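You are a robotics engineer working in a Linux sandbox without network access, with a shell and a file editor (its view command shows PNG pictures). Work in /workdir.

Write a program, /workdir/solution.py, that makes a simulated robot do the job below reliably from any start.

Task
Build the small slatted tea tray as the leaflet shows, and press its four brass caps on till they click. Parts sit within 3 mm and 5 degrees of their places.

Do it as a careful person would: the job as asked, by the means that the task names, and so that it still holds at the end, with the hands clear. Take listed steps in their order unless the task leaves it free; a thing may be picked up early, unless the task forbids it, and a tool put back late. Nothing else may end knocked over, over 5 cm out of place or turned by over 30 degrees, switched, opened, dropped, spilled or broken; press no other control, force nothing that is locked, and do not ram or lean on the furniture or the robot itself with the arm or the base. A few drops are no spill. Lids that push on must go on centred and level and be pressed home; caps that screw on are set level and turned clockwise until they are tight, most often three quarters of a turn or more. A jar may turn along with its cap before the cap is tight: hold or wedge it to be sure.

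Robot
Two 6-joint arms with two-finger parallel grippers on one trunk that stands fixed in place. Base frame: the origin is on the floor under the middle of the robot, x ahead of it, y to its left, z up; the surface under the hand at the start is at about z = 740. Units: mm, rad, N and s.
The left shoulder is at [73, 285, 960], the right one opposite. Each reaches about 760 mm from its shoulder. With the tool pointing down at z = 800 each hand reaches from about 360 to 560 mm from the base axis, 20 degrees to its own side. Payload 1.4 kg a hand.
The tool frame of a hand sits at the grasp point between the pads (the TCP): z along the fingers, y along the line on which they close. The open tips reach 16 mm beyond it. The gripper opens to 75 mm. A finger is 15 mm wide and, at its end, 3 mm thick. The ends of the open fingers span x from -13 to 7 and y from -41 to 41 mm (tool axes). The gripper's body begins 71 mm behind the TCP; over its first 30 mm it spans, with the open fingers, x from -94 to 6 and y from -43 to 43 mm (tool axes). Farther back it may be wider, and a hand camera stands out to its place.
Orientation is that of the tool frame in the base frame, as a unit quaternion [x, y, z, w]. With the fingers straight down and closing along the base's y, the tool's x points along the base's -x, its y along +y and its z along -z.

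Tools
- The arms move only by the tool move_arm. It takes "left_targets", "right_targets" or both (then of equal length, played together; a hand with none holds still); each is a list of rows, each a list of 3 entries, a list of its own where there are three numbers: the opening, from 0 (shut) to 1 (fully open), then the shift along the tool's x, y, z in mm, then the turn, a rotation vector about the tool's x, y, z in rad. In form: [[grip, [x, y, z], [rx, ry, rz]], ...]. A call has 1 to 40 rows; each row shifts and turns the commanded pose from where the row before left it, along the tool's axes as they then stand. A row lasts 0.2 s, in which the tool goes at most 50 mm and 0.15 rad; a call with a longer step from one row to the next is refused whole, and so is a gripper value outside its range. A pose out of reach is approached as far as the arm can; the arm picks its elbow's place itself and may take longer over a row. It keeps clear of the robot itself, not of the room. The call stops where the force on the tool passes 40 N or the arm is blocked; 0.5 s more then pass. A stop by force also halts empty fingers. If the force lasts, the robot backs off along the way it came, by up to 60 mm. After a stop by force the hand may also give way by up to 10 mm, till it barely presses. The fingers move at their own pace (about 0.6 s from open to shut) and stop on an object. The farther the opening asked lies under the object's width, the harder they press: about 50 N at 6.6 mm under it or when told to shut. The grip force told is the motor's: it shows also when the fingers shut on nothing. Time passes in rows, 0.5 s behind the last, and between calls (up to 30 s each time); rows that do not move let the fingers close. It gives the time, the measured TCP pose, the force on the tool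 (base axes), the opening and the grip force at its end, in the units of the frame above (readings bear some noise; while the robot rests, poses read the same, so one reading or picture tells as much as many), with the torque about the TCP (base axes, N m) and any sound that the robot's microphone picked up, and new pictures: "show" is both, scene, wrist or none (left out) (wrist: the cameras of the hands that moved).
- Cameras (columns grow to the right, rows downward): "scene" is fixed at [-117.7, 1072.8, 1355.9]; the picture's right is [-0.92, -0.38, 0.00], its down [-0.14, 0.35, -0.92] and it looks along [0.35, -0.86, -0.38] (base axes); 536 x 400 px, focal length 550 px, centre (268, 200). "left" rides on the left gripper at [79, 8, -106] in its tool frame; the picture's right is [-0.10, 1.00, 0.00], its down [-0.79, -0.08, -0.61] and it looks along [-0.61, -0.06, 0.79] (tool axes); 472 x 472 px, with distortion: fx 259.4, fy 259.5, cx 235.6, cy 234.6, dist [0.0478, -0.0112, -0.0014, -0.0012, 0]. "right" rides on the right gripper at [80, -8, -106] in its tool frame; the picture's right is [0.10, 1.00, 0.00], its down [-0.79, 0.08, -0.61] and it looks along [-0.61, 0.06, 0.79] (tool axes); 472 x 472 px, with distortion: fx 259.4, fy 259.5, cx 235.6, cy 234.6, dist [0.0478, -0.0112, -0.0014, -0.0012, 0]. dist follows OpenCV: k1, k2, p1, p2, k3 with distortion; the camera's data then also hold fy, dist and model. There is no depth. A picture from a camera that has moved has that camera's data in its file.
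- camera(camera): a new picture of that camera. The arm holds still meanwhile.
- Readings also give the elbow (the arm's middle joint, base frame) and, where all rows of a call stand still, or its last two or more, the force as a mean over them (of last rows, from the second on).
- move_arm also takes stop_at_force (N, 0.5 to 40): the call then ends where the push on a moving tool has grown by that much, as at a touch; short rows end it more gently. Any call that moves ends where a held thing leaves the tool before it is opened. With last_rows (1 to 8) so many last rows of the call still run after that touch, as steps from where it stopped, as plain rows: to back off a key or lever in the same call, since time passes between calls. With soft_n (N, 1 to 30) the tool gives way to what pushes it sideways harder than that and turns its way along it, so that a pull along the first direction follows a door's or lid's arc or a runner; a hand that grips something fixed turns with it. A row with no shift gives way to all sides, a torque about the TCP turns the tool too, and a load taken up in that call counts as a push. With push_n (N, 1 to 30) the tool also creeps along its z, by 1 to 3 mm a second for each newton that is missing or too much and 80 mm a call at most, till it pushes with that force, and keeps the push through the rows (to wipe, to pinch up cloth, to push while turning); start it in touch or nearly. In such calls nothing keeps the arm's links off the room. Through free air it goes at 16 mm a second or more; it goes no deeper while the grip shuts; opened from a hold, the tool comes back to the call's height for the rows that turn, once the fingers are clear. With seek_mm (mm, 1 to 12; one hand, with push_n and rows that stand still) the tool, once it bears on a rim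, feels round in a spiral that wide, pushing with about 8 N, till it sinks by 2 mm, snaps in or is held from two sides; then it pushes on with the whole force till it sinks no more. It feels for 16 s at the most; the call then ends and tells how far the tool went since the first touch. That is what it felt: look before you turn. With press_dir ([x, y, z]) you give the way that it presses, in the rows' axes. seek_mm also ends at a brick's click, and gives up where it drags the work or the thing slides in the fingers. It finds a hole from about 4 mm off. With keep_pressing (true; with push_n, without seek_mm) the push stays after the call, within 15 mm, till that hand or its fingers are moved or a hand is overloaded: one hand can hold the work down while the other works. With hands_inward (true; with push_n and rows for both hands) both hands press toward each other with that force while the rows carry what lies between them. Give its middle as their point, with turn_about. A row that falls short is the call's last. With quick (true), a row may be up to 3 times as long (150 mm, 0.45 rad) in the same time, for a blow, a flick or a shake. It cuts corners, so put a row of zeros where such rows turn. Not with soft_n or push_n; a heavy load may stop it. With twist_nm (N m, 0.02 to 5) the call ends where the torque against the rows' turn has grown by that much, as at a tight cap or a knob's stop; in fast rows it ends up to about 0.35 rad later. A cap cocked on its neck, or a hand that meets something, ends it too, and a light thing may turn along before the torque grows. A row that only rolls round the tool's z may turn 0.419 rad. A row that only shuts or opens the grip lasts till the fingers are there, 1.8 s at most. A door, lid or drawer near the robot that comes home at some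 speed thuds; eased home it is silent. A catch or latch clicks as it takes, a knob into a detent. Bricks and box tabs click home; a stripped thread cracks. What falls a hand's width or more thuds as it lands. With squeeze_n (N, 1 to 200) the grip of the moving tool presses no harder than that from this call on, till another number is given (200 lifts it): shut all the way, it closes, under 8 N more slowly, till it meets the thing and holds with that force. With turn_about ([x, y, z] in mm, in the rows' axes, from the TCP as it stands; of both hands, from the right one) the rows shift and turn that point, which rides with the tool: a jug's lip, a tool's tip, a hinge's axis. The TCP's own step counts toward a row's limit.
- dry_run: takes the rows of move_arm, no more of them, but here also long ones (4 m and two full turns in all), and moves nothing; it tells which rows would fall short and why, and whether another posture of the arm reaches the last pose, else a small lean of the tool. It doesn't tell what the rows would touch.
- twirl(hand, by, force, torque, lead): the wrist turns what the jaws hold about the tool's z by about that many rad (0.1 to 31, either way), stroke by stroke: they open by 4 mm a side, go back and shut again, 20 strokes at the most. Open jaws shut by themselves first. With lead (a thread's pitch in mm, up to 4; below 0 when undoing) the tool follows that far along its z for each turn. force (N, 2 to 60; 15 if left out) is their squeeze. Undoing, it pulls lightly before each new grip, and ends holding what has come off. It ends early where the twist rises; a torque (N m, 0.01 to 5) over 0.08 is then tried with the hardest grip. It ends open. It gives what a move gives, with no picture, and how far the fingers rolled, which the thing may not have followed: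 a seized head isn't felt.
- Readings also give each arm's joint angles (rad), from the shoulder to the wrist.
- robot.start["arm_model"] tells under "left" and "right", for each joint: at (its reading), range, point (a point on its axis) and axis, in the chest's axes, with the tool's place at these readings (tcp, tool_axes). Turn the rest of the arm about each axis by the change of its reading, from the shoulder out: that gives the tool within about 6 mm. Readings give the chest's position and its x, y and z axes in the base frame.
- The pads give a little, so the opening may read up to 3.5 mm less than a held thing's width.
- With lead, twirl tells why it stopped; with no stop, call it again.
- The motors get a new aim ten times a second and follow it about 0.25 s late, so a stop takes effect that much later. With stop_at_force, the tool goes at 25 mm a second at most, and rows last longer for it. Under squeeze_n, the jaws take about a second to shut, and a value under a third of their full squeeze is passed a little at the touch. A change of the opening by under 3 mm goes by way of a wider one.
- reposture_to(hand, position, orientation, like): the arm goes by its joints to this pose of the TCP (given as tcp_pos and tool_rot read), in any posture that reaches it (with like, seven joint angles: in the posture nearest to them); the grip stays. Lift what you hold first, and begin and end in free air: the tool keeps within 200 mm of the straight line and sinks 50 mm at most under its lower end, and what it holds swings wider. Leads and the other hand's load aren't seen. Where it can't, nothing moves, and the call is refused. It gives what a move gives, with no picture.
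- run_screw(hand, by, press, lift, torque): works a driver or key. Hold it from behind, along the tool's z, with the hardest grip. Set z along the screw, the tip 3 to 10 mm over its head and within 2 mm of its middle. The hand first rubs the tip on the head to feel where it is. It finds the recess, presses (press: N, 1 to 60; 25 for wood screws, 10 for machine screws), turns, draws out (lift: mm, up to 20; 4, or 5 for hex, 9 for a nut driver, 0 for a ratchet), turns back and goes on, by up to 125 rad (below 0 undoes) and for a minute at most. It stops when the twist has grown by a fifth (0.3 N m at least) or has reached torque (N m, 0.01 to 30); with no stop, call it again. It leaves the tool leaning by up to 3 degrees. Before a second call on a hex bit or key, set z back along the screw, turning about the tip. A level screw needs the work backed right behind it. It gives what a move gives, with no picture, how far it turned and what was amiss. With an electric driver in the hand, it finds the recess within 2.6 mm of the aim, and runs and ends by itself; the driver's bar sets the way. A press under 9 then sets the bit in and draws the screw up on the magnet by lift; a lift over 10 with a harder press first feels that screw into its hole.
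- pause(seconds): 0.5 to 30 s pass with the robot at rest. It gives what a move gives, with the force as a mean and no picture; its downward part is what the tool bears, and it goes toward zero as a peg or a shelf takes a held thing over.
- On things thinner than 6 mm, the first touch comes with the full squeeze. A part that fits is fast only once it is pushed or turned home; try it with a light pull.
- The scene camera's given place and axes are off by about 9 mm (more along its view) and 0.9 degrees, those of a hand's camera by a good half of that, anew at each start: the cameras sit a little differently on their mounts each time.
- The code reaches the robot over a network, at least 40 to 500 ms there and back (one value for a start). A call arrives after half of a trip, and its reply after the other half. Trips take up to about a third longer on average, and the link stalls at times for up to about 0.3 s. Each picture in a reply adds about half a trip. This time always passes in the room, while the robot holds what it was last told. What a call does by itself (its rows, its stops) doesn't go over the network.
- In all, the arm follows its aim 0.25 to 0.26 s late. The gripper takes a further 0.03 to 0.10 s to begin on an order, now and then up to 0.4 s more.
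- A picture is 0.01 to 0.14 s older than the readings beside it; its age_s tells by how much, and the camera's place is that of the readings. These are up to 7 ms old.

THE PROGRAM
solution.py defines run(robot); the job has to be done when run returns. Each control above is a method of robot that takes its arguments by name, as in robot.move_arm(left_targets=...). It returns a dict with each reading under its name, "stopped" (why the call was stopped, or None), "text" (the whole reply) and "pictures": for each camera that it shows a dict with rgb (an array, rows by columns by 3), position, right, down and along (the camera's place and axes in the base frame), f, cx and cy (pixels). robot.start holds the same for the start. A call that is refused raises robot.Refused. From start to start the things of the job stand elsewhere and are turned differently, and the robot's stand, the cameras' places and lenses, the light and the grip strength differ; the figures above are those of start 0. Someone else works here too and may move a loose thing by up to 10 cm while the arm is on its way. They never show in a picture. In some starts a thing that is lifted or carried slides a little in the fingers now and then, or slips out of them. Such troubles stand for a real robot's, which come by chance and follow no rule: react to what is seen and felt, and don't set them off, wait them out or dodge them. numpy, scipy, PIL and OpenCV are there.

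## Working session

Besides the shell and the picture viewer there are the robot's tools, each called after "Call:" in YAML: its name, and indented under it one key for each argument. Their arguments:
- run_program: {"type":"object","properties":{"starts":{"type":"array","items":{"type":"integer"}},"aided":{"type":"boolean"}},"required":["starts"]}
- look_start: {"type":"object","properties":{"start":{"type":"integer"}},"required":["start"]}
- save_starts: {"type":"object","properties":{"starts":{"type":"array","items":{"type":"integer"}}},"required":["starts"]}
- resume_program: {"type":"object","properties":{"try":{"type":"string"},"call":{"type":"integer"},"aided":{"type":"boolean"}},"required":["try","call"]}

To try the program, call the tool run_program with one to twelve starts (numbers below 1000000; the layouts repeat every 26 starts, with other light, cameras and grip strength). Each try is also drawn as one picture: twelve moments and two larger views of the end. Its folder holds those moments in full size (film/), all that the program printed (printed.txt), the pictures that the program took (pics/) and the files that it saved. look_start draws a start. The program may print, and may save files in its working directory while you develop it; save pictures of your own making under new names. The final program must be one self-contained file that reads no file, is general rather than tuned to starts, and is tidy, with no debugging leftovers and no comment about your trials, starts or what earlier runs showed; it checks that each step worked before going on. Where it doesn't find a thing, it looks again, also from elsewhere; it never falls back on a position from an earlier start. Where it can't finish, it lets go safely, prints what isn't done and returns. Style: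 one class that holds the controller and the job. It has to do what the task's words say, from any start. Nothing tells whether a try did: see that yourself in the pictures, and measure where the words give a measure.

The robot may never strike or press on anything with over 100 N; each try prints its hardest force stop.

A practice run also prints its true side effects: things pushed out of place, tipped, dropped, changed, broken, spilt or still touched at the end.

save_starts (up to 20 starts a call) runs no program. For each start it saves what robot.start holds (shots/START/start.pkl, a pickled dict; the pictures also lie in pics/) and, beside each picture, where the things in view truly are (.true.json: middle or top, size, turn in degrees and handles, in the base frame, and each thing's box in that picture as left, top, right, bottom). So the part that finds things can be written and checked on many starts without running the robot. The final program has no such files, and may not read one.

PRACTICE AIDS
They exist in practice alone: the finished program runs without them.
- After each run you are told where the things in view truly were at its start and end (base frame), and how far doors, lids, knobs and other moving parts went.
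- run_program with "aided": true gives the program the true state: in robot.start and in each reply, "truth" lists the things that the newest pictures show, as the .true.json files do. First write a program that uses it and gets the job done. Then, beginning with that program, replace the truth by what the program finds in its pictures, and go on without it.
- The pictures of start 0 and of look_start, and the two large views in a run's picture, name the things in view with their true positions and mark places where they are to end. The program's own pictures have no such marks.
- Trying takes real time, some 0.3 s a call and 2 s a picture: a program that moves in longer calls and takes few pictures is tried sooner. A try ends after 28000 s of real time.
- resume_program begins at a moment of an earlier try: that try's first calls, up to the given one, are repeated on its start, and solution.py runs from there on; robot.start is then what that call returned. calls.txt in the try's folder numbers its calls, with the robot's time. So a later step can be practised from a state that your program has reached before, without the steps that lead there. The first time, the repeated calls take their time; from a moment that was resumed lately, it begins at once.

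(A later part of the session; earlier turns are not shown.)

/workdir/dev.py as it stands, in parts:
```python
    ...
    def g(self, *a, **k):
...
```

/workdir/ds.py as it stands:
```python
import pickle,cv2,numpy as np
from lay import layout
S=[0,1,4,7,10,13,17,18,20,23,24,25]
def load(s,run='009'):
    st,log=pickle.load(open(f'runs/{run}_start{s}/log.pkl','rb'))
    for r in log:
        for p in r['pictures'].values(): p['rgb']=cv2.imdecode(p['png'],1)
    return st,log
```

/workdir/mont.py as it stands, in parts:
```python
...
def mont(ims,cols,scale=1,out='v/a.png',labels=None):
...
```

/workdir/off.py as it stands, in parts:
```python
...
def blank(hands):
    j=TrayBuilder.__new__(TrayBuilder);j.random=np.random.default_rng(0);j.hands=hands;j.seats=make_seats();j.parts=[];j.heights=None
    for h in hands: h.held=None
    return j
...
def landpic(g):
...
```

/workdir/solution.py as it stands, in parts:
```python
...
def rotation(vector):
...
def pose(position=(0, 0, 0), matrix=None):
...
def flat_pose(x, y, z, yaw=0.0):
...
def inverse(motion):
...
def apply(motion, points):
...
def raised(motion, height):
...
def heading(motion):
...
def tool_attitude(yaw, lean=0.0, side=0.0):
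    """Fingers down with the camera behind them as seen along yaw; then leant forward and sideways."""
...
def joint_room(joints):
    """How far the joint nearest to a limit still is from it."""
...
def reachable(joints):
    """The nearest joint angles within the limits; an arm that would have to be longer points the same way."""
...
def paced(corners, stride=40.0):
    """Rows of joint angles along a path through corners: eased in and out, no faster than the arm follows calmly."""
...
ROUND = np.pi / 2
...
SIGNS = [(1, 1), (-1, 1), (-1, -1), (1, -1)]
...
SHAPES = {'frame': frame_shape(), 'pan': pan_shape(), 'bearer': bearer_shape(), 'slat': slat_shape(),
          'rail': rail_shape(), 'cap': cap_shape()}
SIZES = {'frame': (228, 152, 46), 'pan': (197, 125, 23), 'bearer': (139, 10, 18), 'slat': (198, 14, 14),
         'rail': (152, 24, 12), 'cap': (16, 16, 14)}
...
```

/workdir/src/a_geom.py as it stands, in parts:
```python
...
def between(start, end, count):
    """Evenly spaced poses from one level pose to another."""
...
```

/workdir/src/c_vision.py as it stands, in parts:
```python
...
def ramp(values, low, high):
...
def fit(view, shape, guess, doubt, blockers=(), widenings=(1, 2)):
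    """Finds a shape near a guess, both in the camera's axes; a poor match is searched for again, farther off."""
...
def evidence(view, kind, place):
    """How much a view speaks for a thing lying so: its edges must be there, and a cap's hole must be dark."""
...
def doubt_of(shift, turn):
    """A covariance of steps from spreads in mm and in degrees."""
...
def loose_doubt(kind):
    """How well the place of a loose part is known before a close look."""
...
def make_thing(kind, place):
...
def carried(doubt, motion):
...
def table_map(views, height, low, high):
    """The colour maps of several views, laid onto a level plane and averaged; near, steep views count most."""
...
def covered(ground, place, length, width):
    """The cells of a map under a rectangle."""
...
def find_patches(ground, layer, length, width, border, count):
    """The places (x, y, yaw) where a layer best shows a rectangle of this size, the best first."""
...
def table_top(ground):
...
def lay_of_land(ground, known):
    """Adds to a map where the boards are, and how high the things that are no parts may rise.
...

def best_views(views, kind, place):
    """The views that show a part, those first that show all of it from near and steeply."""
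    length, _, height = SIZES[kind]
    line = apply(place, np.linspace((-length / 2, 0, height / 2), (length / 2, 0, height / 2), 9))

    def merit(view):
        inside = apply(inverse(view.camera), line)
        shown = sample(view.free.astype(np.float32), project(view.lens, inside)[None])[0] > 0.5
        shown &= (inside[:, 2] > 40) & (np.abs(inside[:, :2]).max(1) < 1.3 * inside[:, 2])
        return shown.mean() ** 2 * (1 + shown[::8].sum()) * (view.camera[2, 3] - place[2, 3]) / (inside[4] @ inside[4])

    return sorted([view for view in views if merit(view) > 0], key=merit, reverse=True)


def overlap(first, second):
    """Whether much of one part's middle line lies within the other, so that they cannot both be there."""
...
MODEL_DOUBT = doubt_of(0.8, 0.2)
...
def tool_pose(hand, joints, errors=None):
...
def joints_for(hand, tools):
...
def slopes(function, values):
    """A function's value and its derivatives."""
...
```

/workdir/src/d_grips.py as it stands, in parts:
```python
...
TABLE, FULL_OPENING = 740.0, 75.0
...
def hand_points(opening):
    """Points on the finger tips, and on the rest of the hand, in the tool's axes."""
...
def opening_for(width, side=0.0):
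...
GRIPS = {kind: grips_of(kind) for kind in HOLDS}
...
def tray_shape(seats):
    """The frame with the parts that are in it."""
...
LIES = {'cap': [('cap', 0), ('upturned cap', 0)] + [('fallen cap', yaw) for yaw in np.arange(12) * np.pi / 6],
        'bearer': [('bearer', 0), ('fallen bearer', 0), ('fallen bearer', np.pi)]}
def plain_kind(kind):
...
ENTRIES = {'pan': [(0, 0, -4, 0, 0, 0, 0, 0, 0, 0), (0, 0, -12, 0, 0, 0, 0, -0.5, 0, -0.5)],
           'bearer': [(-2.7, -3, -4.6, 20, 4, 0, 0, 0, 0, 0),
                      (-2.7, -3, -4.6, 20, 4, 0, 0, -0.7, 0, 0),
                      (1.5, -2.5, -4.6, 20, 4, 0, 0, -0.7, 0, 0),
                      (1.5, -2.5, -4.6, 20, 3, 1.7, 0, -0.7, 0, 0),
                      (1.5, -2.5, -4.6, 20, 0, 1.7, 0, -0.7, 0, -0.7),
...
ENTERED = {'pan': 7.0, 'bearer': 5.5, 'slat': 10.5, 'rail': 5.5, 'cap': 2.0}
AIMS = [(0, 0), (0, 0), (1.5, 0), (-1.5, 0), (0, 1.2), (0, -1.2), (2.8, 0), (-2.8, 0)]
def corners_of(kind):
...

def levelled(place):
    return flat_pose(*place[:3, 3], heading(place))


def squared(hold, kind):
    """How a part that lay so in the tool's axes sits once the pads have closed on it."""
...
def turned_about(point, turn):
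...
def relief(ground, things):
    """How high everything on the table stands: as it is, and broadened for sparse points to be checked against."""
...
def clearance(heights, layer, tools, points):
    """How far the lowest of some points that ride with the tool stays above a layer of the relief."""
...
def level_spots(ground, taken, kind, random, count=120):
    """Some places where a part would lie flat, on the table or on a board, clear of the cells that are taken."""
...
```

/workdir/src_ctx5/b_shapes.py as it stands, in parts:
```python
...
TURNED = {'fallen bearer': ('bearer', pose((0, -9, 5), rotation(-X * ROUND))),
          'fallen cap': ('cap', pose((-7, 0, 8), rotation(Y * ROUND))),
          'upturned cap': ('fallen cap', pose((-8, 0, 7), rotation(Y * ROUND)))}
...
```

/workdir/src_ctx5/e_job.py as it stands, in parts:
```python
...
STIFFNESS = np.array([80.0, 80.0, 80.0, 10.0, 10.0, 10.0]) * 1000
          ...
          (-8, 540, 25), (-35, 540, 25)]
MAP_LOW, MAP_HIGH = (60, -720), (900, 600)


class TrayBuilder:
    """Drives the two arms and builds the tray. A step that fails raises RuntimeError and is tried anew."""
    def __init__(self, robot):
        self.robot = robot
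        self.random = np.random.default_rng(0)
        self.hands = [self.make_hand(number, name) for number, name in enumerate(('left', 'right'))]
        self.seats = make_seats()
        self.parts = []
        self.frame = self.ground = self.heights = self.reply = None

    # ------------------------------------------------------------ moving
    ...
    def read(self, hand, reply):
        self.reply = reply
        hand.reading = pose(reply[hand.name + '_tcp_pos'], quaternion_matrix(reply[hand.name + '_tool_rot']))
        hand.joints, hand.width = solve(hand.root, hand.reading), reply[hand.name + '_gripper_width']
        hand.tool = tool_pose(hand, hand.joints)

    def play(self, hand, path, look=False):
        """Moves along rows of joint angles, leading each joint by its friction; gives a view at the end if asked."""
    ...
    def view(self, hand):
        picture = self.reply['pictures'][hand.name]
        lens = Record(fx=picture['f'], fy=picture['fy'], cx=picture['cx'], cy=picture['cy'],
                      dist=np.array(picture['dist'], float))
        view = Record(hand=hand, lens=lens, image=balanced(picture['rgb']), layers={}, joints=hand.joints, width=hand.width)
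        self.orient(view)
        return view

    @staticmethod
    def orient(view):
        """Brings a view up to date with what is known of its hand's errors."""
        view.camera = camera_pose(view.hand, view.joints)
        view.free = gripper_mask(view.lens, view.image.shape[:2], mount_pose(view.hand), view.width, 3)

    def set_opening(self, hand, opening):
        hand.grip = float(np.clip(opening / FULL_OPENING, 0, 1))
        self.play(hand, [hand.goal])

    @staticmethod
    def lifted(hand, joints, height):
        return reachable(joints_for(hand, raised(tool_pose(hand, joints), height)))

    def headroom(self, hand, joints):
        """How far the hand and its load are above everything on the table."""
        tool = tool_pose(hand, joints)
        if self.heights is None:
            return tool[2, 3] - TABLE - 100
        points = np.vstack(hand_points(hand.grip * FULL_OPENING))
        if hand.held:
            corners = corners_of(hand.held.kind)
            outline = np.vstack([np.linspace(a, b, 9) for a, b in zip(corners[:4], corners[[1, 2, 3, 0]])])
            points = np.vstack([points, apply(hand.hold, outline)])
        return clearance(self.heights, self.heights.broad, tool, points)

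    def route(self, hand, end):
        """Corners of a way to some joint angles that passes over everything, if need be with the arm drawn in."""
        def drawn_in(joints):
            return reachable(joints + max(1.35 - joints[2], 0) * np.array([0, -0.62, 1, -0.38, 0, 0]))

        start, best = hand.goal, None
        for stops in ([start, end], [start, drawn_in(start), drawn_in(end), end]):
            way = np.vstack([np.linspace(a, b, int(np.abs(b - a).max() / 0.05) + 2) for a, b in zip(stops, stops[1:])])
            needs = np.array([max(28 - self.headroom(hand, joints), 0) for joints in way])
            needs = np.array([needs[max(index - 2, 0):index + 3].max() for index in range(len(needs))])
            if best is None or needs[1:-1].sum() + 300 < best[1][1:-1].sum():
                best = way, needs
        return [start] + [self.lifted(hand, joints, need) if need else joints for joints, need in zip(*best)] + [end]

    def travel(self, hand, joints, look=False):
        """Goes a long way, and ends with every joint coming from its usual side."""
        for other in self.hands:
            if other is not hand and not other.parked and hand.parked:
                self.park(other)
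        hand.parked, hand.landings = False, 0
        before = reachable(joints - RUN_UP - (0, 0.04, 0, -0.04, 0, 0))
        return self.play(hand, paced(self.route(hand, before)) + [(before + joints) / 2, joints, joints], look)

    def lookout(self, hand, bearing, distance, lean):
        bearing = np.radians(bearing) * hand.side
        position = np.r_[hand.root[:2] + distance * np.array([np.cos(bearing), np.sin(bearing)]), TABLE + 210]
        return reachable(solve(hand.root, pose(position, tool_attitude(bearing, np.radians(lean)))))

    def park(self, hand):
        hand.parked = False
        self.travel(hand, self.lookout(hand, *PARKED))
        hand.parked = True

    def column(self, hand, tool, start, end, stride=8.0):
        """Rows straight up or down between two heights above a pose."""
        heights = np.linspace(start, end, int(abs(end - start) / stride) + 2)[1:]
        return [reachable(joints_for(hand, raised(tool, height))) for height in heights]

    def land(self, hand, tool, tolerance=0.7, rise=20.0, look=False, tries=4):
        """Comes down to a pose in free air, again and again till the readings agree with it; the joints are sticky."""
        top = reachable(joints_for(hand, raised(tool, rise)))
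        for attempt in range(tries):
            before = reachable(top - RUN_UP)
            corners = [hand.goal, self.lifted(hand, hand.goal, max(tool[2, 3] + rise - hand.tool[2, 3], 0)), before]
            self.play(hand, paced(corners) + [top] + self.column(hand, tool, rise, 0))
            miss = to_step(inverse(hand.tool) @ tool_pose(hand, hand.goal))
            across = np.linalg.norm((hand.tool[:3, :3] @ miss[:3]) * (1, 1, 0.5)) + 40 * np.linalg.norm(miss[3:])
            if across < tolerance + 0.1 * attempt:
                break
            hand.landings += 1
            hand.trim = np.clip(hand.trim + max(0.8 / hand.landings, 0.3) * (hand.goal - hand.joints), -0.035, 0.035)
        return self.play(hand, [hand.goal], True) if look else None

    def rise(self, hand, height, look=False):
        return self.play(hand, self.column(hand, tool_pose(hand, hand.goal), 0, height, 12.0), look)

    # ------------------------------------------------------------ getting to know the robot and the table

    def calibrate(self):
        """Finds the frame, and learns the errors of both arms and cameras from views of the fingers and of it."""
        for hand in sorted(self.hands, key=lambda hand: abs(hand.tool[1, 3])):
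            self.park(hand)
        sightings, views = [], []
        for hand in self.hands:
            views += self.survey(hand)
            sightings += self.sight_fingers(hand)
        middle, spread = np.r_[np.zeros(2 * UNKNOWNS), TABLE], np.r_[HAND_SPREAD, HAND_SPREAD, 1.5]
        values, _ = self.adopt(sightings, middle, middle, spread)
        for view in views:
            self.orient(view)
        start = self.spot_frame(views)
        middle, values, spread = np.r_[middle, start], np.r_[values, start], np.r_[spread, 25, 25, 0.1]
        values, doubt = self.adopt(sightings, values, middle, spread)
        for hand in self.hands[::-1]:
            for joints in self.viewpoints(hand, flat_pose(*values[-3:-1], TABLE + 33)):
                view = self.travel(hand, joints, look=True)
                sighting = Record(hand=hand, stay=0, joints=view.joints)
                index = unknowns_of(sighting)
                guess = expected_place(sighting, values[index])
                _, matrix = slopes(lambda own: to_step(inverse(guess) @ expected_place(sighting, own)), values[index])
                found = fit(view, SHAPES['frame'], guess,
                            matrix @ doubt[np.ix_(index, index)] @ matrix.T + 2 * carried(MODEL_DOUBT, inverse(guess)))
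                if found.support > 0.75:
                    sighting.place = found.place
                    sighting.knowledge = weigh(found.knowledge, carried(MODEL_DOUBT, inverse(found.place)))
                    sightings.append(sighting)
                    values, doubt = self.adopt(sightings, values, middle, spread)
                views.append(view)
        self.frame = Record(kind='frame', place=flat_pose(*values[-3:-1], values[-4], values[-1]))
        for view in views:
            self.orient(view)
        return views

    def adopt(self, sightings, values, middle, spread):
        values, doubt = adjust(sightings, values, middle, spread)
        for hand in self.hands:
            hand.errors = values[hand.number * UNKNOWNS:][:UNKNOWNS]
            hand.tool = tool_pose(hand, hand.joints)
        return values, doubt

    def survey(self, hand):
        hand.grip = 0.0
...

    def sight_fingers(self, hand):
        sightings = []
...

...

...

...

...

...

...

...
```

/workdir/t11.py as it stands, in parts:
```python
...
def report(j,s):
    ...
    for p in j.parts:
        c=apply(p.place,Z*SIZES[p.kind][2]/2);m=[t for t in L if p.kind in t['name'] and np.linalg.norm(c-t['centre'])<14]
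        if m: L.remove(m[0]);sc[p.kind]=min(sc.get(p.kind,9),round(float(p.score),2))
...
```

```bash
cd /workdir && python3 - <<'E'
s=open('src/e_job.py').read()
head=s[:s.index("    @staticmethod\n    def spot_frame(views):")]
head=head.replace("MAP_LOW, MAP_HIGH = (60, -720), (900, 600)\n","""MAP_LOW, MAP_HIGH = (60, -720), (900, 600)
REGRIP = 3.5  # the cost of putting a part down and taking it anew
SETBACKS = 30
""")
head=head.replace("""        self.parts = []
        self.frame = self.ground = self.heights = self.reply = None
""","""        self.parts, self.misses = [], []
        self.frame = self.ground = self.heights = self.lane = self.reply = None
        self.clicked, self.troubles = False, 0
""")
head=head.replace("""        self.reply = reply
        hand.reading""","""        self.reply = reply
        for line in reply['text'].splitlines():
            if line.startswith('heard'):
                self.clicked = (self.clicked or 'snap' in line or 'click' in line) and 'pop' not in line
        hand.reading""")
old=head[head.index("        for hand in self.hands[::-1]:\n            for joints in self.viewpoints"):head.index("                view = self.travel(hand, joints, look=True)\n                sighting")]
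head=head.replace(old,"""        for hand in self.hands[::-1]:
            for joints in self.viewpoints(hand, np.r_[values[-3:-1], TABLE + 33], 190, 8):
""")
head=head.replace("""        start = self.spot_frame(views)
""","""        start = self.spot_frame(views, ['red'], 1)[0]
""")
head=head.replace("""                views.append(view)
        self.frame = Record(kind='frame', place=flat_pose(*values[-3:-1], values[-4], values[-1]))
""","""                views.append(view)
            if sum(sighting.hand is hand and sighting.misfit < 60 for sighting in sightings) < 6:
                raise RuntimeError(f'the {hand.name} camera has not seen the frame well enough')
        self.frame = make_thing('frame', flat_pose(*values[-3:-1], values[-4], values[-1]))
""")
tail='''    @staticmethod
    def spot_frame(views, colours, count):
        ground = table_map(views, TABLE + 30, (160, -400), (800, 400))
        layer = np.max([ground.layers[colour] for colour in colours], 0)
        patches = find_patches(ground, layer, *SIZES['frame'][:2], 30, count)
        if not patches:
            raise RuntimeError('the frame is not in sight')
        return patches

    def look_round(self):
        """Surveys the table anew, and finds the frame again."""
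        views = [view for hand in sorted(self.hands, key=lambda hand: hand.parked) for view in self.survey(hand)]
        last, found = heading(self.frame.place), []
        colours = ['red', 'tan', 'black'] if self.seats[0].filled else ['red']
        for x, y, yaw in [(*self.frame.place[:2, 3], last)] + self.spot_frame(views, colours, 3):
            frame = make_thing('frame', flat_pose(x, y, TABLE, last + (yaw - last + ROUND) % np.pi - ROUND))
            frame.shape, frame.moves = self.frame.shape, self.frame.moves
            self.examine(views, frame, [])
            found.append(frame)
        frame = max(found, key=lambda frame: frame.score)
        if frame.score < 0.7:
            raise RuntimeError('the frame is not in sight')
        self.frame = frame
        return views

    def viewpoints(self, hand, centre, distance, count):
        """Postures, as unlike as may be, from which the hand's camera looks at a point from about some distance."""
        bearing, choice = np.arctan2(*(centre - hand.root)[1::-1]), []
        for number in range(12000):
            attitude = tool_attitude(*self.random.uniform((bearing - 1.7, -0.3, -0.45), (bearing + 1.7, 0.55, 0.45)))
            ray = attitude @ (-0.28, 0, 0.96)
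            eye = centre - ray * distance * self.random.uniform(1, 1.5 + number / 3000)
            tool = pose(eye - attitude @ hand.given_mount[:3, 3], attitude)
            joints = joints_for(hand, tool)
            if joint_room(joints) > 0.1 and self.headroom(hand, joints) > 22:
                choice.append(np.r_[joints, ray])
            if len(choice) == 150:
                break
        if not choice:
            return []
        choice = np.array(choice)
        chosen = [choice[np.argmax(choice[:, 5])]]
        while len(chosen) < count:
            apart = np.linalg.norm((choice[:, None] - chosen) * (2, 1, 1, 1, 1, 0.6, 2, 2, 2), axis=2).min(1)
            chosen.append(choice[np.argmax(apart)])
        return sorted(np.array(chosen)[:, :6], key=lambda joints: joints[5])

    def close_views(self, centre, distance, count):
        """Looks at a point from several sides with the hand that is best placed for it."""
        hand = min(self.hands, key=lambda hand: np.linalg.norm(centre - hand.root) + 80 * hand.parked)
        hand.grip = 0.0
        for joints in self.viewpoints(hand, centre, distance, count):
            yield self.travel(hand, joints, look=True)

    def take_stock(self, views):
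        """Finds the loose parts that are still needed, and maps the table."""
        ground = table_map(views, TABLE + 10, MAP_LOW, MAP_HIGH)
        self.parts = []
        ground.table = table_top(ground)
        free = ground.table & ~covered(ground, self.frame.place, *SIZES['frame'][:2])
        self.gather(ground, views, ['pan'], free)
        lay_of_land(ground, self.things())
        self.gather(ground, views, ['slat', 'rail', 'bearer', 'cap'], free & ~ground.other)
        ground.blocked = blocked_cells(ground, self.things())
        self.ground = ground
        self.update_heights()

    def gather(self, ground, views, kinds, region):
        """Adds the best sightings of some kinds to the parts; of two that lie in the same place the better stays."""
        wanted = {kind: len(self.open_seats(kind)) for kind in kinds}
        found = [make_thing(kind, flat_pose(x, y, TABLE + 4, yaw)) for kind in kinds if wanted[kind]
                 for x, y, yaw in find_patches(ground, ground.layers[SHAPES[kind].colour] * region, *SIZES[kind][:2],
                                               14 if kind == 'pan' else 10, wanted[kind] + (1 if kind == 'pan' else 4))]
        for part in found:
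            self.examine(views, part, [self.frame])
            if part.kind in ('slat', 'rail'):
                part.score += 0.15 * (ends_shown(ground, part) - 0.5)
            part.score -= 0.1 * sum(miss.kind == part.kind and overlap(part, miss) for miss in self.misses)
        for part in sorted(found, key=lambda part: -part.score):
            if part.score > 0.45 and wanted[part.kind] and not any(overlap(part, other) for other in self.things()):
                wanted[part.kind] -= 1
                self.parts.append(part)

    def examine(self, views, thing, others):
        """Fits a thing in the two views that show its place best, and scores it."""
        for view in best_views(views, thing.kind, thing.place)[:2]:
            doubt = thing.doubt + 3 * carried(MODEL_DOUBT, inverse(thing.place) @ view.camera)
            thing.score += self.observe(view, thing, doubt, others, 0.55).merit / 2

    def identify(self, part):
        """Tells from close by which way up a part lies."""
        kind, others = plain_kind(part.kind), self.things(part)
        middle = apply(part.place, Z * SIZES[part.kind][2] / 2)
        views = list(self.close_views(middle, 85 + SIZES[kind][0] / 2, 4))
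        options = []
        for lie, yaw in LIES[kind]:
            option = make_thing(lie, flat_pose(*middle - Z * SIZES[lie][2] / 2, heading(part.place) + yaw))
            for view in views:
                found = self.observe(view, option, option.doubt + doubt_of(1.5, 0.4), others, 0.6)
                option.score += evidence(view, lie, found.place)
            options.append(option)
        best = max(options, key=lambda option: option.score)
        part.kind, part.shape, part.place, part.sure = best.kind, best.shape, best.place, True
        self.update_heights()

    @staticmethod
    def observe(view, thing, doubt, others, needed, widenings=(1, 2)):
        """Fits a thing in a view, where other things may hide it; it is put where it is seen if the fit is good."""
        guess = inverse(view.camera) @ thing.place
        blockers = [(inverse(thing.place) @ other.place, other.shape.boxes) for other in others]
        found = fit(view, thing.shape, guess, doubt, blockers, widenings)
        view.layers = {}
        found.good = found.merit > needed
        if found.good:
            thing.place, thing.doubt = view.camera @ found.place, found.doubt
        return found

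    def observe_loose(self, view, thing, doubt):
        if not self.observe(view, thing, doubt, self.things(thing), 0.62).good:
            self.misses.append(thing)
            raise RuntimeError(f'the {thing.kind} is not where it was')

    def observe_frame(self, view, doubt, *others):
        if not self.observe(view, self.frame, doubt, others, 0.72, (1, 3, 12)).good:
            raise RuntimeError('the frame is not where it was')

    def observe_held(self, view, doubt):
        """Measures how the part sits in the fingers; the doubt is in the tool's axes."""
        hand = view.hand
        hand.held.place = hand.tool @ hand.hold
        found = self.observe(view, hand.held, carried(doubt, inverse(hand.hold)), [], 0.6, (1, 4, 16))
        hand.hold = inverse(hand.tool) @ hand.held.place
        return found.good

    def things(self, *left_out):
        return [thing for thing in [self.frame] + self.parts
                if not any(thing is other for other in left_out + tuple(hand.held for hand in self.hands))]

    def open_seats(self, kind):
        return [seat for seat in self.seats if seat.kind == plain_kind(kind) and not seat.filled]

    def update_heights(self):
        self.heights = relief(self.ground, self.things())

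    # ------------------------------------------------------------ planning

    @staticmethod
    def pose_costs(hand, tools, openings, heights, seat=False):
        """What it costs the hand to be at some poses and to come down to them; openings go with the first axis."""
        joints = joints_for(hand, tools)
        room = np.minimum(joint_room(joints), joint_room(joints_for(hand, raised(tools, 30))))
        costs = np.where(room > 0.07, 2 * ramp(room, 0.3, 0.07) ** 2, np.inf)
        costs += (4 if seat else 1) * ramp(joints[..., 2], 1.05, 0.45) ** 2
        for opening in np.unique(openings):
            chosen = np.isfinite(costs) & (openings == opening).reshape(-1, *[1] * (costs.ndim - 1))
            ends, rest = hand_points(opening)
            gap = clearance(heights, heights.broad, tools[chosen], rest)
            costs[chosen] += np.where(gap > 0, 2 * ramp(gap, 10, 0) ** 2, np.inf)
            if not seat:
                costs[chosen] += 8 * ramp(clearance(heights, heights.fine, tools[chosen], ends), -3, -12)
        return costs

    def seat_pose_costs(self, hand, frame, tools, openings, heights):
        """At a seat the camera should also be over the frame, so as to see much of it."""
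        aside = np.linalg.norm((tools[..., :3, 3] + 50 * tools[..., :3, 0] - frame[:3, 3])[..., :2], axis=-1)
        return self.pose_costs(hand, tools, openings, heights, True) + 3 * ramp(aside, 115, 170)

    def take_costs(self, hand, thing, heights):
        """For each grip on a thing: its least cost, and the tool's pose in the thing's axes then."""
        grips = GRIPS[thing.kind]
        costs = self.pose_costs(hand, levelled(thing.place) @ grips.tools, grips.widths + 14, heights)
        costs += (grips.sides[:, None] / 0.2) ** 2 + self.random.uniform(0, min(self.troubles, 3), costs.shape)
        costs, tools = costs.reshape(len(costs), -1), grips.tools.reshape(len(costs), -1, 4, 4)
        return costs.min(1), tools[np.arange(len(tools)), costs.argmin(1)]

    def spot_costs(self, hand, kind, spots):
        """For each grip and spot, what it costs to put a part down there, or to take it up."""
        grips = GRIPS[kind]
        tools = spots[None, :, None] @ grips.tools[:, None, 0, ::len(grips.turns) // 8 or 1]
        return self.pose_costs(hand, tools, grips.widths + 14, self.heights).min(2)

    def give_costs(self, hand, kind, seat, frame, heights):
        """For each grip, what it costs to set a part into its seat, or to turn one that lies the wrong way."""
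        grips = GRIPS[kind]
        if kind in TURNED:
            return grips.turning
        tools = frame @ seat.place @ grips.tools[:, 0]
        return grips.prices + self.seat_pose_costs(hand, frame, tools, grips.widths + 4, heights).min(1)

    def spots(self, kind):
        """Free places to put a part down, and the cost of going on with it from each."""
        taken = self.ground.blocked | (self.lane.cells if self.lane else False)
        for thing in self.things():
            taken = taken | covered(self.ground, thing.place, *np.add(SIZES[thing.kind][:2], SIZES[thing.kind][2] - 10))
        spots = level_spots(self.ground, taken, kind, np.random.default_rng(self.troubles))
        seat, frame = self.open_seats(kind)[0], self.lane.goal if self.lane else self.frame.place
        costs = [self.spot_costs(hand, kind, spots) + np.minimum(self.give_costs(hand, kind, seat, frame, self.heights), 40)[:, None]
                 for hand in self.hands]
        return spots, np.minimum(np.min(costs, (0, 1)), 60)

    def plan(self, parts, seat=None):
        """The best way to take one of some parts: for its seat if one is given, or else to put it in a better place."""
        direct, staged = [], []
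        for part in parts:
            heights = relief(self.ground, self.things(part))
            for hand in self.hands:
                take, tools = self.take_costs(hand, part, heights)
                staged.append(Record(part=part, hand=hand, tools=tools, costs=take + 2 * part.moves, direct=False))
                if seat:
                    give = self.give_costs(hand, part.kind, seat, self.frame.place, heights)
                    direct.append(Record(part=part, hand=hand, tools=tools, costs=take + give, direct=True))
        if all(plan.costs.min() > REGRIP for plan in direct):
            for kind in {part.kind for part in parts}:
                spots, onward = self.spots(kind)
                for hand in self.hands:
                    put = (self.spot_costs(hand, kind, spots) + onward).min(1, initial=np.inf)
                    direct += [Record(**{**vars(plan), 'costs': plan.costs + put + GRIPS[kind].prices / 2 + REGRIP})
                               for plan in staged if plan.hand is hand and plan.part.kind == kind]
        plan = min(direct, key=lambda plan: plan.costs.min())
        if plan.costs.min() == np.inf:
            raise RuntimeError(f'no hand can take a {parts[0].kind} to its seat')
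        plan.tool, plan.width = plan.tools[plan.costs.argmin()], GRIPS[plan.part.kind].widths[plan.costs.argmin()]
        return plan

    def site_cost(self, frame):
        """How awkward the open seats would be with the frame at some place."""
        heights = relief(self.ground, [Record(shape=self.frame.shape, place=frame)])
        total = 0.0
        for seat in self.seats:
            if not seat.filled:
                lying = [part.place[1, 3] for part in self.parts if plain_kind(part.kind) == seat.kind]
                costs = [self.give_costs(hand, seat.kind, seat, frame, heights).min() * (2 if seat.kind == 'bearer' else 1)
                         + REGRIP * (hand.side * np.mean(lying or 0) < 0) for hand in self.hands]
                total += min(*costs, 40)
        return total

    def plan_drag(self):
        """The best way to drag the frame to a better place, with the parts that are in its way; None if it may stay."""
        here, grips, ground = levelled(self.frame.place), GRIPS['frame'], self.ground
        heights, (length, width, _) = relief(ground, []), SIZES['frame']
        walls = (ground.boards | ground.other | ~ground.table) & ~covered(ground, here, length + 8, width + 8)
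        best, least = None, self.site_cost(here) - 8 - 8 * self.frame.moves
        for x, y, turn in np.reshape(np.meshgrid(range(370, 500, 30), range(-90, 91, 30), np.arange(-2, 3) * 0.35), (3, -1)).T:
            goal = flat_pose(x, y, here[2, 3], heading(here) + turn)
            way = between(here, goal, 7)
            cost = np.hypot(*(goal - here)[:2, 3]) / 60 + 3 * abs(turn)
            if cost > least or any((walls & covered(ground, place, length + 4, width + 4)).any() for place in way):
                continue
            lane = np.any([covered(ground, place, length + 30, width + 30) for place in way[1:]], 0)
            in_way = [part for part in self.parts if (lane & covered(ground, part.place, *SIZES[part.kind][:2])).any()]
            cost += REGRIP * len(in_way)
            cost += self.site_cost(goal) if cost < least else 0
            for hand in self.hands if cost < least else ():
                tools = grips.tools[:, 0, 0]
                costs = (self.pose_costs(hand, way[::3] @ tools[:, None], grips.widths + 14, heights).max(1) + grips.prices
                         + self.pose_costs(hand, here @ tools, grips.widths + 14, self.heights)) / 2
                if cost + costs.min() < least:
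                    least, index = cost + costs.min(), costs.argmin()
                    best = Record(part=self.frame, hand=hand, tool=tools[index], width=grips.widths[index], goal=goal,
                                  cells=lane, in_way=in_way)
        return best

    # ------------------------------------------------------------ taking and putting down

    def grasp(self, plan):
        """Looks at a thing twice on the way down to it, and closes the fingers on it."""
        hand, part = plan.hand, plan.part
        hand.grip = opening_for(plan.width) / FULL_OPENING
        view = self.travel(hand, reachable(joints_for(hand, raised(levelled(part.place) @ plan.tool, 65))), look=True)
        self.observe_loose(view, part, loose_doubt(part.kind))
        view = self.land(hand, raised(grasping_pose(part.place, plan.tool), 22), 2.0, look=True)
        self.observe_loose(view, part, part.doubt + doubt_of(1.0, 0.4))
        tool = grasping_pose(part.place, plan.tool)
        self.land(hand, raised(tool, 20), 1.2, rise=12)
        self.play(hand, self.column(hand, tool, 20, 0))
        self.set_opening(hand, 0)
        hold = inverse(hand.tool) @ part.place
        slack = abs(plan.tool[2, 1]) * SIZES[part.kind][2]
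        if not -4.5 < hand.width - plan.width < 2.5 + slack:
            width = hand.width
            self.set_opening(hand, max(width + 6, opening_for(plan.width)))
            raise RuntimeError(f'the fingers closed to {width} mm on the {part.kind}')
        hand.held, hand.held_width = part, hand.width
        hand.hold = hold if part is self.frame or hand.width > plan.width + 1.5 else squared(hold, part.kind)
        self.update_heights()

    def pick(self, plan):
        """Takes a part up; tells whether it sits in the fingers as it should."""
        hand = plan.hand
        self.grasp(plan)
        view = self.rise(hand, 50, look=True)
        seen = self.observe_held(view, doubt_of((2, 0.4, 2), (0.6 + 10 * abs(plan.tool[2, 1]), 3, 0.5)))
        return seen and self.holds_well(hand)

    @staticmethod
    def holds_well(hand):
        if hand.width < hand.held_width / 2:
            raise RuntimeError(f'the {hand.held.kind} has left the fingers')
        tips = apply(inverse(hand.hold), hand_points(hand.width)[0])[:, 2].min()
        return -0.5 < tips < SIZES[hand.held.kind][2] - 3 and abs(hand.hold[1, 2]) < 0.1

    def let_go(self, hand, room=12):
        self.set_opening(hand, hand.width + room)
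        hand.held = None
        self.update_heights()

    def put_down(self, hand):
        """Lays the held part on the best free spot. A narrow one may be let go a little aslant; it rights itself."""
        part = hand.held
        spots, onward = self.spots(part.kind)
        narrow = np.ptp(apply(hand.hold, corners_of(part.kind))[:, 0]) < 32
        slants = np.array([0, 0.2, -0.2, 0.35, -0.35] if narrow else [0])
        middle = apply(hand.hold, Z * SIZES[part.kind][2] / 2)
        turns = GRIPS[part.kind].turns
        tools = spots[:, None, None] @ turns[:, None] @ [inverse(turned_about(middle, Y * slant) @ hand.hold) for slant in slants]
        costs = self.pose_costs(hand, tools[None], np.array([hand.width + 12]), self.heights)[0] + (slants / 0.15) ** 2
        costs += (onward + np.linalg.norm(spots[:, :3, 3] - hand.tool[:3, 3], axis=1) / 300)[:, None, None]
        if not np.isfinite(costs).any():
            raise RuntimeError(f'there is no spot for the {part.kind}')
        spot, turn, slant = np.unravel_index(costs.argmin(), costs.shape)
        place, tool = spots[spot] @ turns[turn], tools[spot, turn, slant]
        view = self.travel(hand, reachable(joints_for(hand, raised(tool, 40))), look=True)
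        self.observe_held(view, doubt_of((2, 0.3, 2), (0.5, 2, 0.3)))
        self.holds_well(hand)
        tool = place @ inverse(turned_about(middle, Y * slants[slant]) @ hand.hold)
        self.land(hand, raised(tool, 12), 2.5, tries=2)
        self.play(hand, self.column(hand, tool, 12, -1.5, 4.0))
        part.place, part.moves = place, part.moves + 1
        self.let_go(hand)
        self.observe_loose(self.rise(hand, 50, look=True), part, loose_doubt(part.kind))

    def drag(self, plan):
        hand = plan.hand
        self.frame.moves += 1
        self.grasp(plan)
        way = between(levelled(self.frame.place), plan.goal, 30)
        grip = inverse(way[0]) @ raised(tool_pose(hand, hand.goal), -1)
        self.play(hand, [reachable(joints_for(hand, place @ grip)) for place in way])
        hand.drift[:] = 0
        self.play(hand, [hand.joints])
        self.frame.place = levelled(hand.tool @ hand.hold)
        self.frame.place[2, 3] = way[0][2, 3]
        self.let_go(hand)
        self.observe_frame(self.rise(hand, 70, look=True), doubt_of((5, 5, 2), (0.4, 0.4, 2.5)))
        self.update_heights()

    def empty_hands(self):
        """After a setback: lays down what is still held, where it is if nothing better can be done, and draws clear."""
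        for hand in self.hands:
            if hand.held and hand.width < hand.held_width / 2:
                hand.held = None
            if hand.held and hand.held is not self.frame:
                try:
                    self.rise(hand, 40)
                    self.put_down(hand)
                except RuntimeError as trouble:
                    print('While putting down:', trouble)
            if hand.held:
                gap = clearance(self.heights, self.heights.fine, hand.tool @ hand.hold, outline_of(hand.held.kind))
                self.play(hand, self.column(hand, hand.tool, 0, -max(gap, 0), 5.0))
                self.let_go(hand)
            if not hand.parked:
                self.rise(hand, 60)

    # ------------------------------------------------------------ building

    @staticmethod
    def loaded(hand, tool, loads):
        """The joint angles to ask for so that the soft arm, held at a pose, exerts forces at points of the tool."""
        joints = joints_for(hand, tool)
        torques = sum(slopes(lambda angles: apply(tool_pose(hand, angles), point), joints)[1].T @ force
                      for point, force in loads)
        return joints + torques / STIFFNESS

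    def mouth_for(self, hand, seat):
        """Where in the frame the held part goes into its seat, turned the way that suits the arm; None if none does."""
        places = seat.place @ GRIPS[seat.kind].turns
        costs = self.seat_pose_costs(hand, self.frame.place, (self.frame.place @ places @ inverse(hand.hold))[None],
                                     np.array([hand.width + 4]), self.heights)[0]
        return raised(places[costs.argmin()], seat.entry) if costs.min() < np.inf else None

    def insert(self, hand, seat, mouth):
        """Sets the held part into its seat; tells whether that was done, or whether it has slid and must be taken anew."""
        part = hand.held
        self.frame.place = levelled(self.frame.place)

        def over(height):
            return raised(self.frame.place @ mouth @ inverse(hand.hold), height)

        above = over(45)
        if part.kind == 'pan':
            above[:3, 3] += self.frame.place[:3, 1] * 65 * np.sign(self.frame.place[:3, 1] @ (hand.root - above[:3, 3]))
        view = self.travel(hand, reachable(joints_for(hand, above)), look=True)
        if not (self.observe_held(view, doubt_of((2, 0.3, 2), (0.3, 2, 0.3))) & self.holds_well(hand)):
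            return False
        self.observe_frame(view, doubt_of((3, 3, 2), (0.4, 0.4, 1.0)), part)
        self.play(hand, paced([hand.goal, reachable(joints_for(hand, over(35)))]))
        for attempt, aim in enumerate(AIMS):
            view = self.land(hand, over(16 if part.kind == 'cap' else 8), 1.5, look=True, tries=1)
            if not (self.observe_held(view, doubt_of((1, 0.3, 1), (0.3, 1.5, 0.3))) & self.holds_well(hand)):
                return False
            self.observe_frame(view, self.frame.doubt + (doubt_of((2.5, 2.5, 1), (0.3, 0.3, 1.2)) if attempt
                                                         else doubt_of(1.0, 0.3)), part)
            self.clicked = False
            shift, depth = self.enter(hand, self.frame.place @ mouth, aim, attempt)
            tool = self.frame.place @ mouth @ pose((*shift, -seat.entry)) @ inverse(hand.hold)
            if part.kind == 'cap':
                home = self.press(hand, tool, attempt)
            elif depth > ENTERED[part.kind]:
                self.play(hand, self.column(hand, tool, seat.entry - depth, -1, 3.0))
                depth = self.sunk(hand, self.frame.place @ mouth)[1]
                home = depth > seat.entry - 5
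            else:
                home = False
            if home:
                self.release(hand, seat)
                return True
            self.play(hand, self.column(hand, tool, seat.entry - depth, seat.entry + 12, 12.0))
        raise RuntimeError(f'the {part.kind} does not go in')

    def enter(self, hand, mouth, aim, attempt):
        """One try at feeling the held part into the mouth of its seat."""
        kind = hand.held.kind
        stages = np.array(ENTRIES[kind], float)
        if not stages[:, 3:5].any():
            stages[:, :2] += aim
        half = np.array(SIZES[kind]) * (0.5, 0.5, 0)

        def row(stage, a, b):
            toe, heel = half * (a, b, 1), half * (-a, b, 1)
            tilt = rotation(Y * np.radians(stage[4]) * a) @ rotation(-X * np.radians(stage[3]) * b)
            place = mouth @ pose(toe + stage[:3] * (a, b, 1) - tilt @ toe, tilt)
            return self.loaded(hand, place @ inverse(hand.hold),
                               [(apply(hand.hold, toe), mouth[:3, :3] @ (stage[5:8] * (a, b, 1))),
                                (apply(hand.hold, heel), mouth[:3, :3] @ (0, stage[8] * b, stage[9]))])

        rooms = [min(joint_room(np.array([row(stage, *signs) for stage in stages])).min(), 0.1) for signs in SIGNS]
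        choice = [signs for signs, room in zip(SIGNS, rooms) if room > max(rooms) - 0.03]
        signs = choice[attempt % len(choice)] if stages[:, 3:5].any() else SIGNS[0]
        start = tool_pose(hand, row(stages[0] * (np.arange(10) < 5), *signs))
        drop = 3 - stages[0, 2]
        self.land(hand, raised(start, drop), 1.0, tries=3)
        self.play(hand, self.column(hand, start, drop, 0, 4.0)
                  + [row(stage, *signs) for pair in zip(stages, stages[1:]) for stage in np.linspace(*pair, 4)[1:]])
        return self.sunk(hand, mouth)

    @staticmethod
    def sunk(hand, mouth):
        """How far the held part is off the middle of a seat's mouth, and how deep its highest bottom corner is in it."""
        reached = inverse(mouth) @ hand.tool @ hand.hold
        return reached[:2, 3], -apply(reached, corners_of(hand.held.kind)[:4])[:, 2].max()

    def press(self, hand, tool, attempt):
        """Presses a cap harder and harder, but only till it clicks; much more would pop it off."""
        def rows(start, end):
            return [self.loaded(hand, raised(tool, 2), [(apply(hand.hold, Z * 4), -Z * force)])
                    for force in np.linspace(start, end, 6)[1:]]

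        last = 2
        for force in (9, 14, 19)[:2 + (attempt > 1)]:
            self.play(hand, rows(last, force))
            last = force
            if self.clicked:
                break
        self.play(hand, rows(last, 1.5))
        return self.clicked

    def release(self, hand, seat):
        """Lets go of a part in its seat, and sees that it has stayed there."""
        part = hand.held
        part.place = self.frame.place @ seat.place
        self.let_go(hand, SIZES['slat'][1] + 4 - hand.width if part.kind == 'slat' else 10)
        view = self.rise(hand, 50, look=True)
        self.observe_frame(view, self.frame.doubt + doubt_of((2, 2, 1.5), (0.4, 0.4, 1)), part)
        if not self.shows(view, seat) and self.unconfirmed([seat]):
            raise RuntimeError(f'the {part.kind} is not seen in its seat')
        self.parts = [other for other in self.parts if other is not part]
        self.mark(seat, True)

    def mark(self, seat, filled):
        seat.filled, self.troubles = filled, 0
        self.frame.shape = tray_shape(self.seats)
        self.update_heights()

    def shows(self, view, seat):
        """Whether a view, in which the frame has been found, shows a part lying in this seat."""
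        part = make_thing(seat.kind, self.frame.place @ seat.place)
        rest = Record(place=self.frame.place, shape=tray_shape([other for other in self.seats if other is not seat]))
        found = self.observe(view, part, doubt_of((0.6, 0.6, 0.8), (0.7, 0.4, 0.4)), [rest], 0.75, (1,))
        strayed = apply(inverse(self.frame.place @ seat.place) @ part.place, corners_of(seat.kind)) - corners_of(seat.kind)
        return found.good and np.linalg.norm(strayed, axis=1).max() < 3.5

    def unconfirmed(self, seats):
        """Looks at the frame from several sides; gives those of some seats in which no part is seen."""
        middle = apply(self.frame.place, np.mean([seat.place[:3, 3] for seat in seats], 0) / 2 + Z * 20)
        for view in self.close_views(middle, 170, 5):
            self.frame.place = levelled(self.frame.place)
            if self.observe(view, self.frame, doubt_of((4, 4, 2), (0.4, 0.4, 1.5)), [], 0.7).good:
                seats = [seat for seat in seats if not self.shows(view, seat)]
            if not seats:
                break
        return seats

    def fetch(self, parts, seat=None):
        """Brings one of some parts a step on: into the seat, the right way up, or to a better place."""
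        plan = self.plan(parts, seat)
        hand, part = plan.hand, plan.part
        if plain_kind(part.kind) == 'cap' and not part.sure:
            return self.identify(part)
        if self.pick(plan) and plan.direct:
            if part.kind in TURNED:
                part.kind, quarter_turn = TURNED[part.kind]
                part.shape, part.sure, hand.hold = SHAPES[part.kind], False, hand.hold @ quarter_turn
            elif (mouth := self.mouth_for(hand, seat)) is not None and self.insert(hand, seat, mouth):
                return
        self.put_down(hand)
        if part.moves > 4:
            raise RuntimeError(f'the {part.kind} has been put down too often')

    def bring_frame_near(self):
        while len(self.open_seats('slat')) == 6 and (lane := self.plan_drag()):
            self.lane = lane
            if lane.in_way:
                self.fetch(lane.in_way)
            else:
                self.drag(lane)
        self.lane = None

    def fill_seats(self):
        for seat in self.seats:
            while not seat.filled:
                parts = [part for part in self.parts if plain_kind(part.kind) == seat.kind]
                if not parts:
                    raise RuntimeError(f'no {seat.kind} is in sight')
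                self.fetch(parts, seat)

    def inspect(self):
        for seat in self.unconfirmed([seat for seat in self.seats if seat.kind == 'cap']):
            self.mark(seat, False)
        if self.open_seats('cap'):
            raise RuntimeError('a cap has come off')

    def build(self):
        for _ in range(SETBACKS):
            try:
                self.empty_hands()
                self.take_stock(self.look_round() if self.frame else self.calibrate())
                self.bring_frame_near()
                self.fill_seats()
                self.inspect()
                break
            except (RuntimeError, self.robot.Refused) as trouble:
                print('Setback:', trouble)
                self.lane, self.troubles = None, self.troubles + 1
                if self.troubles > 7:
                    break
        self.finish()

    def finish(self):
        try:
            self.empty_hands()
            for hand in self.hands:
                if not hand.parked:
                    self.park(hand)
        except (RuntimeError, self.robot.Refused) as trouble:
            print('While drawing back:', trouble)
        missing = [seat.kind for seat in self.seats if not seat.filled]
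        print('Not done. Still to be set in: ' + ', '.join(missing) if missing else 'The tray is built.')


def run(robot):
    TrayBuilder(robot).build()
'''
head=head.replace("""            corners = corners_of(hand.held.kind)
            outline = np.vstack([np.linspace(a, b, 9) for a, b in zip(corners[:4], corners[[1, 2, 3, 0]])])
            points = np.vstack([points, apply(hand.hold, outline)])""","""            points = np.vstack([points, apply(hand.hold, outline_of(hand.held.kind))])""")
head=head.replace("            return tool[2, 3] - TABLE - 100","            return tool[2, 3] - TABLE - 105")
open('src/e_job.py','w').write(head+tail)
s=open('src/d_grips.py').read()
s=s.replace('''def levelled(place):
    return flat_pose(*place[:3, 3], heading(place))
''','''def outline_of(kind):
    corners = corners_of(kind)
    return np.vstack([np.linspace(a, b, 9) for a, b in zip(corners[:4], corners[[1, 2, 3, 0]])])


def levelled(place):
    return flat_pose(*place[:3, 3], heading(place))


def grasping_pose(place, tool):
    """The tool's pose for a grip on a part that may lie aslant: level, at the part's height there."""
    level = levelled(place)
    return raised(level @ tool, apply(place, tool[:3, 3] * (1, 1, 0))[2] - level[2, 3])
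''')
open('src/d_grips.py','w').write(s)
s=open('src/c_vision.py').read()
s=s.replace('''def best_views(''','''def blocked_cells(ground, known):
    """Where nothing may be put down even when the known things are gone."""
    coloured = sum(ground.layers[colour] for colour in ('red', 'tan', 'brass')) > 0.5
    for thing in known:
        length, width, height = SIZES[thing.kind]
        coloured &= ~covered(ground, thing.place, length + height + 8, width + height + 8)
    return coloured | ground.other | (ground.rise > 0) | ~ground.table | ~ground.seen


def ends_shown(ground, part):
    """How clearly a red bar ends where it should (0 to 1); that tells a rail from a piece of a slat."""
    ends = np.outer(SIZES[part.kind][0] / 2 + np.array([-16, -10, 10, 16]), X)
    return min(cells(ground, ground.layers['red'], apply(part.place, ends * sign)) @ (0.5, 0.5, -0.5, -0.5) for sign in (1, -1))


def best_views(''')
open('src/c_vision.py','w').write(s)
E
./mk.sh final; python3 -m pyflakes solution.py 2>/dev/null; sed -i 's/j.frame=Record(kind=.frame.,place=flat_pose(val\[-3\],val\[-2\],val\[-4\],val\[-1\]))/j.frame=make_thing("frame",flat_pose(val[-3],val[-2],val[-4],val[-1]))/; s/if p.kind in t/if plain_kind(p.kind) in t/' t11.py; sed -i 's/j.parts=\[\];j.heights=None/j.parts=[];j.misses=[];j.troubles=0;j.lane=None;j.heights=None/; s/def trueframe(s): return Record(kind=.frame.,place=/def trueframe(s): return make_thing("frame",/' off.py; time python3 t11.py 0 1 4 7 10 13 17 18 20 23 24 25 023_start8 022_start6 023_start5
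```

```text
1827 solution.py
0 missed [] extra [] {'pan': 0.92, 'slat': 0.8, 'rail': 0.94, 'bearer': 0.89, 'cap': 0.69}
1 missed [] extra [] {'pan': 0.95, 'slat': 0.95, 'rail': 0.9, 'bearer': 0.86, 'cap': 0.81}
4 missed [] extra [] {'pan': 0.89, 'slat': 0.94, 'rail': 0.98, 'cap': 0.81, 'bearer': 0.85}
7 missed [] extra [] {'pan': 0.92, 'slat': 0.95, 'rail': 1.03, 'cap': 0.85, 'bearer': 0.81}
10 missed [] extra [] {'pan': 0.87, 'slat': 0.9, 'cap': 0.77, 'rail': 0.95, 'bearer': 0.76}
13 missed [] extra [] {'pan': 0.8, 'slat': 0.93, 'rail': 0.84, 'bearer': 0.93, 'cap': 0.73}
17 missed [] extra [] {'pan': 0.93, 'slat': 0.99, 'cap': 0.79, 'rail': 0.91, 'bearer': 0.92}
18 missed [] extra [] {'pan': 0.92, 'slat': 1.04, 'rail': 0.65, 'bearer': 0.9, 'cap': 0.59}
20 missed [('tray slat', [734.0, 388.0, 747.0]), ('notched bearer', [573.0, 320.0, 757.0])] extra [('bearer', [597.0, 591.0, 739.0], 0.69)] {'pan': 0.94, 'slat': 1.02, 'rail': 0.92, 'bearer': 0.93, 'cap': 0.77}
23 missed [] extra [] {'pan': 0.95, 'slat': 1.01, 'rail': 0.97, 'bearer': 0.86, 'cap': 0.8}
24 missed [] extra [] {'pan': 0.92, 'slat': 0.97, 'rail': 1.02, 'cap': 0.66, 'bearer': 0.86}
25 missed [] extra [] {'pan': 0.95, 'slat': 0.77, 'rail': 0.97, 'bearer': 0.86, 'cap': 0.83}
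8 missed [] extra [] {'pan': 0.76, 'slat': 1.0, 'rail': 1.02, 'bearer': 0.91, 'cap': 0.76}Traceback (most recent call last):
  File "/workdir/t11.py", line 21, in <module>
    j,V=reload(s);s=int(s.split('start')[1]);j.frame=trueframe(s);V=[v for n,v in V.items() if n<=38 and v.width<5]
        ~~~~~~^^^
  File "<string>", line 12, in reload
FileNotFoundError: [Errno 2] No such file or directory: 'runs/022_start6/views.pkl'

real	2m12.590s
user	3m18.576s
sys	0m1.682s
```

```bash
cd /workdir && cat > t26.py <<'E'
exec(open('t11.py').read().split("if __name__")[0])
j,V=old(20)
ex=TrayBuilder.examine
def e2(s,views,t,o):
    p=t.place[:2,3].copy();ex(s,views,t,o)
    if t.kind in('bearer','slat'): print(t.kind,p,t.place[:3,3],round(t.score,2))
TrayBuilder.examine=e2
j.take_stock(V);g=j.ground
b=np.ascontiguousarray((np.stack([g.blocked*255,g.layers['tan']*255,g.layers['red']*255],-1)).astype(np.uint8).transpose(1,0,2)[::-1,::-1])
mont([landpic(g),b]+[v.rgb[:340,:,::-1] for v in V[5:7]],2,1)
E
python3 t26.py
```

```text
slat [270. 368.] [270.18 369.51 740.24] 0.96
slat [360. 324.] [357.75 324.77 746.93] 1.0
slat [446. 324.] [442.65 325.75 744.28] 1.0
slat [318. 258.] [315.21 258.62 746.61] 1.0
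slat [534. 324.] [529.15 325.08 742.61] 1.0
slat [ 280. -140.] [ 277.28 -139.79  734.  ] 0.59
slat [ 354. -340.] [ 342.42 -348.03  745.52] 0.63
slat [586.  -6.] [591.3   17.49 746.12] 0.44
slat [564. 160.] [565.01 145.99 745.55] 0.73
slat [298. 248.] [317.3  255.78 746.77] 0.98
bearer [482. 396.] [479.58 396.67 746.62] 0.93
bearer [578. 590.] [596.84 591.21 730.43] 0.69
bearer [702. 592.] [682.27 598.35 725.43] 0.64
bearer [364. 594.] [376.36 577.96 736.5 ] 0.67
bearer [ 300. -164.] [ 300. -164.  744.] 0.51
bearer [376. 574.] [370.17 574.37 738.13] 0.68
```

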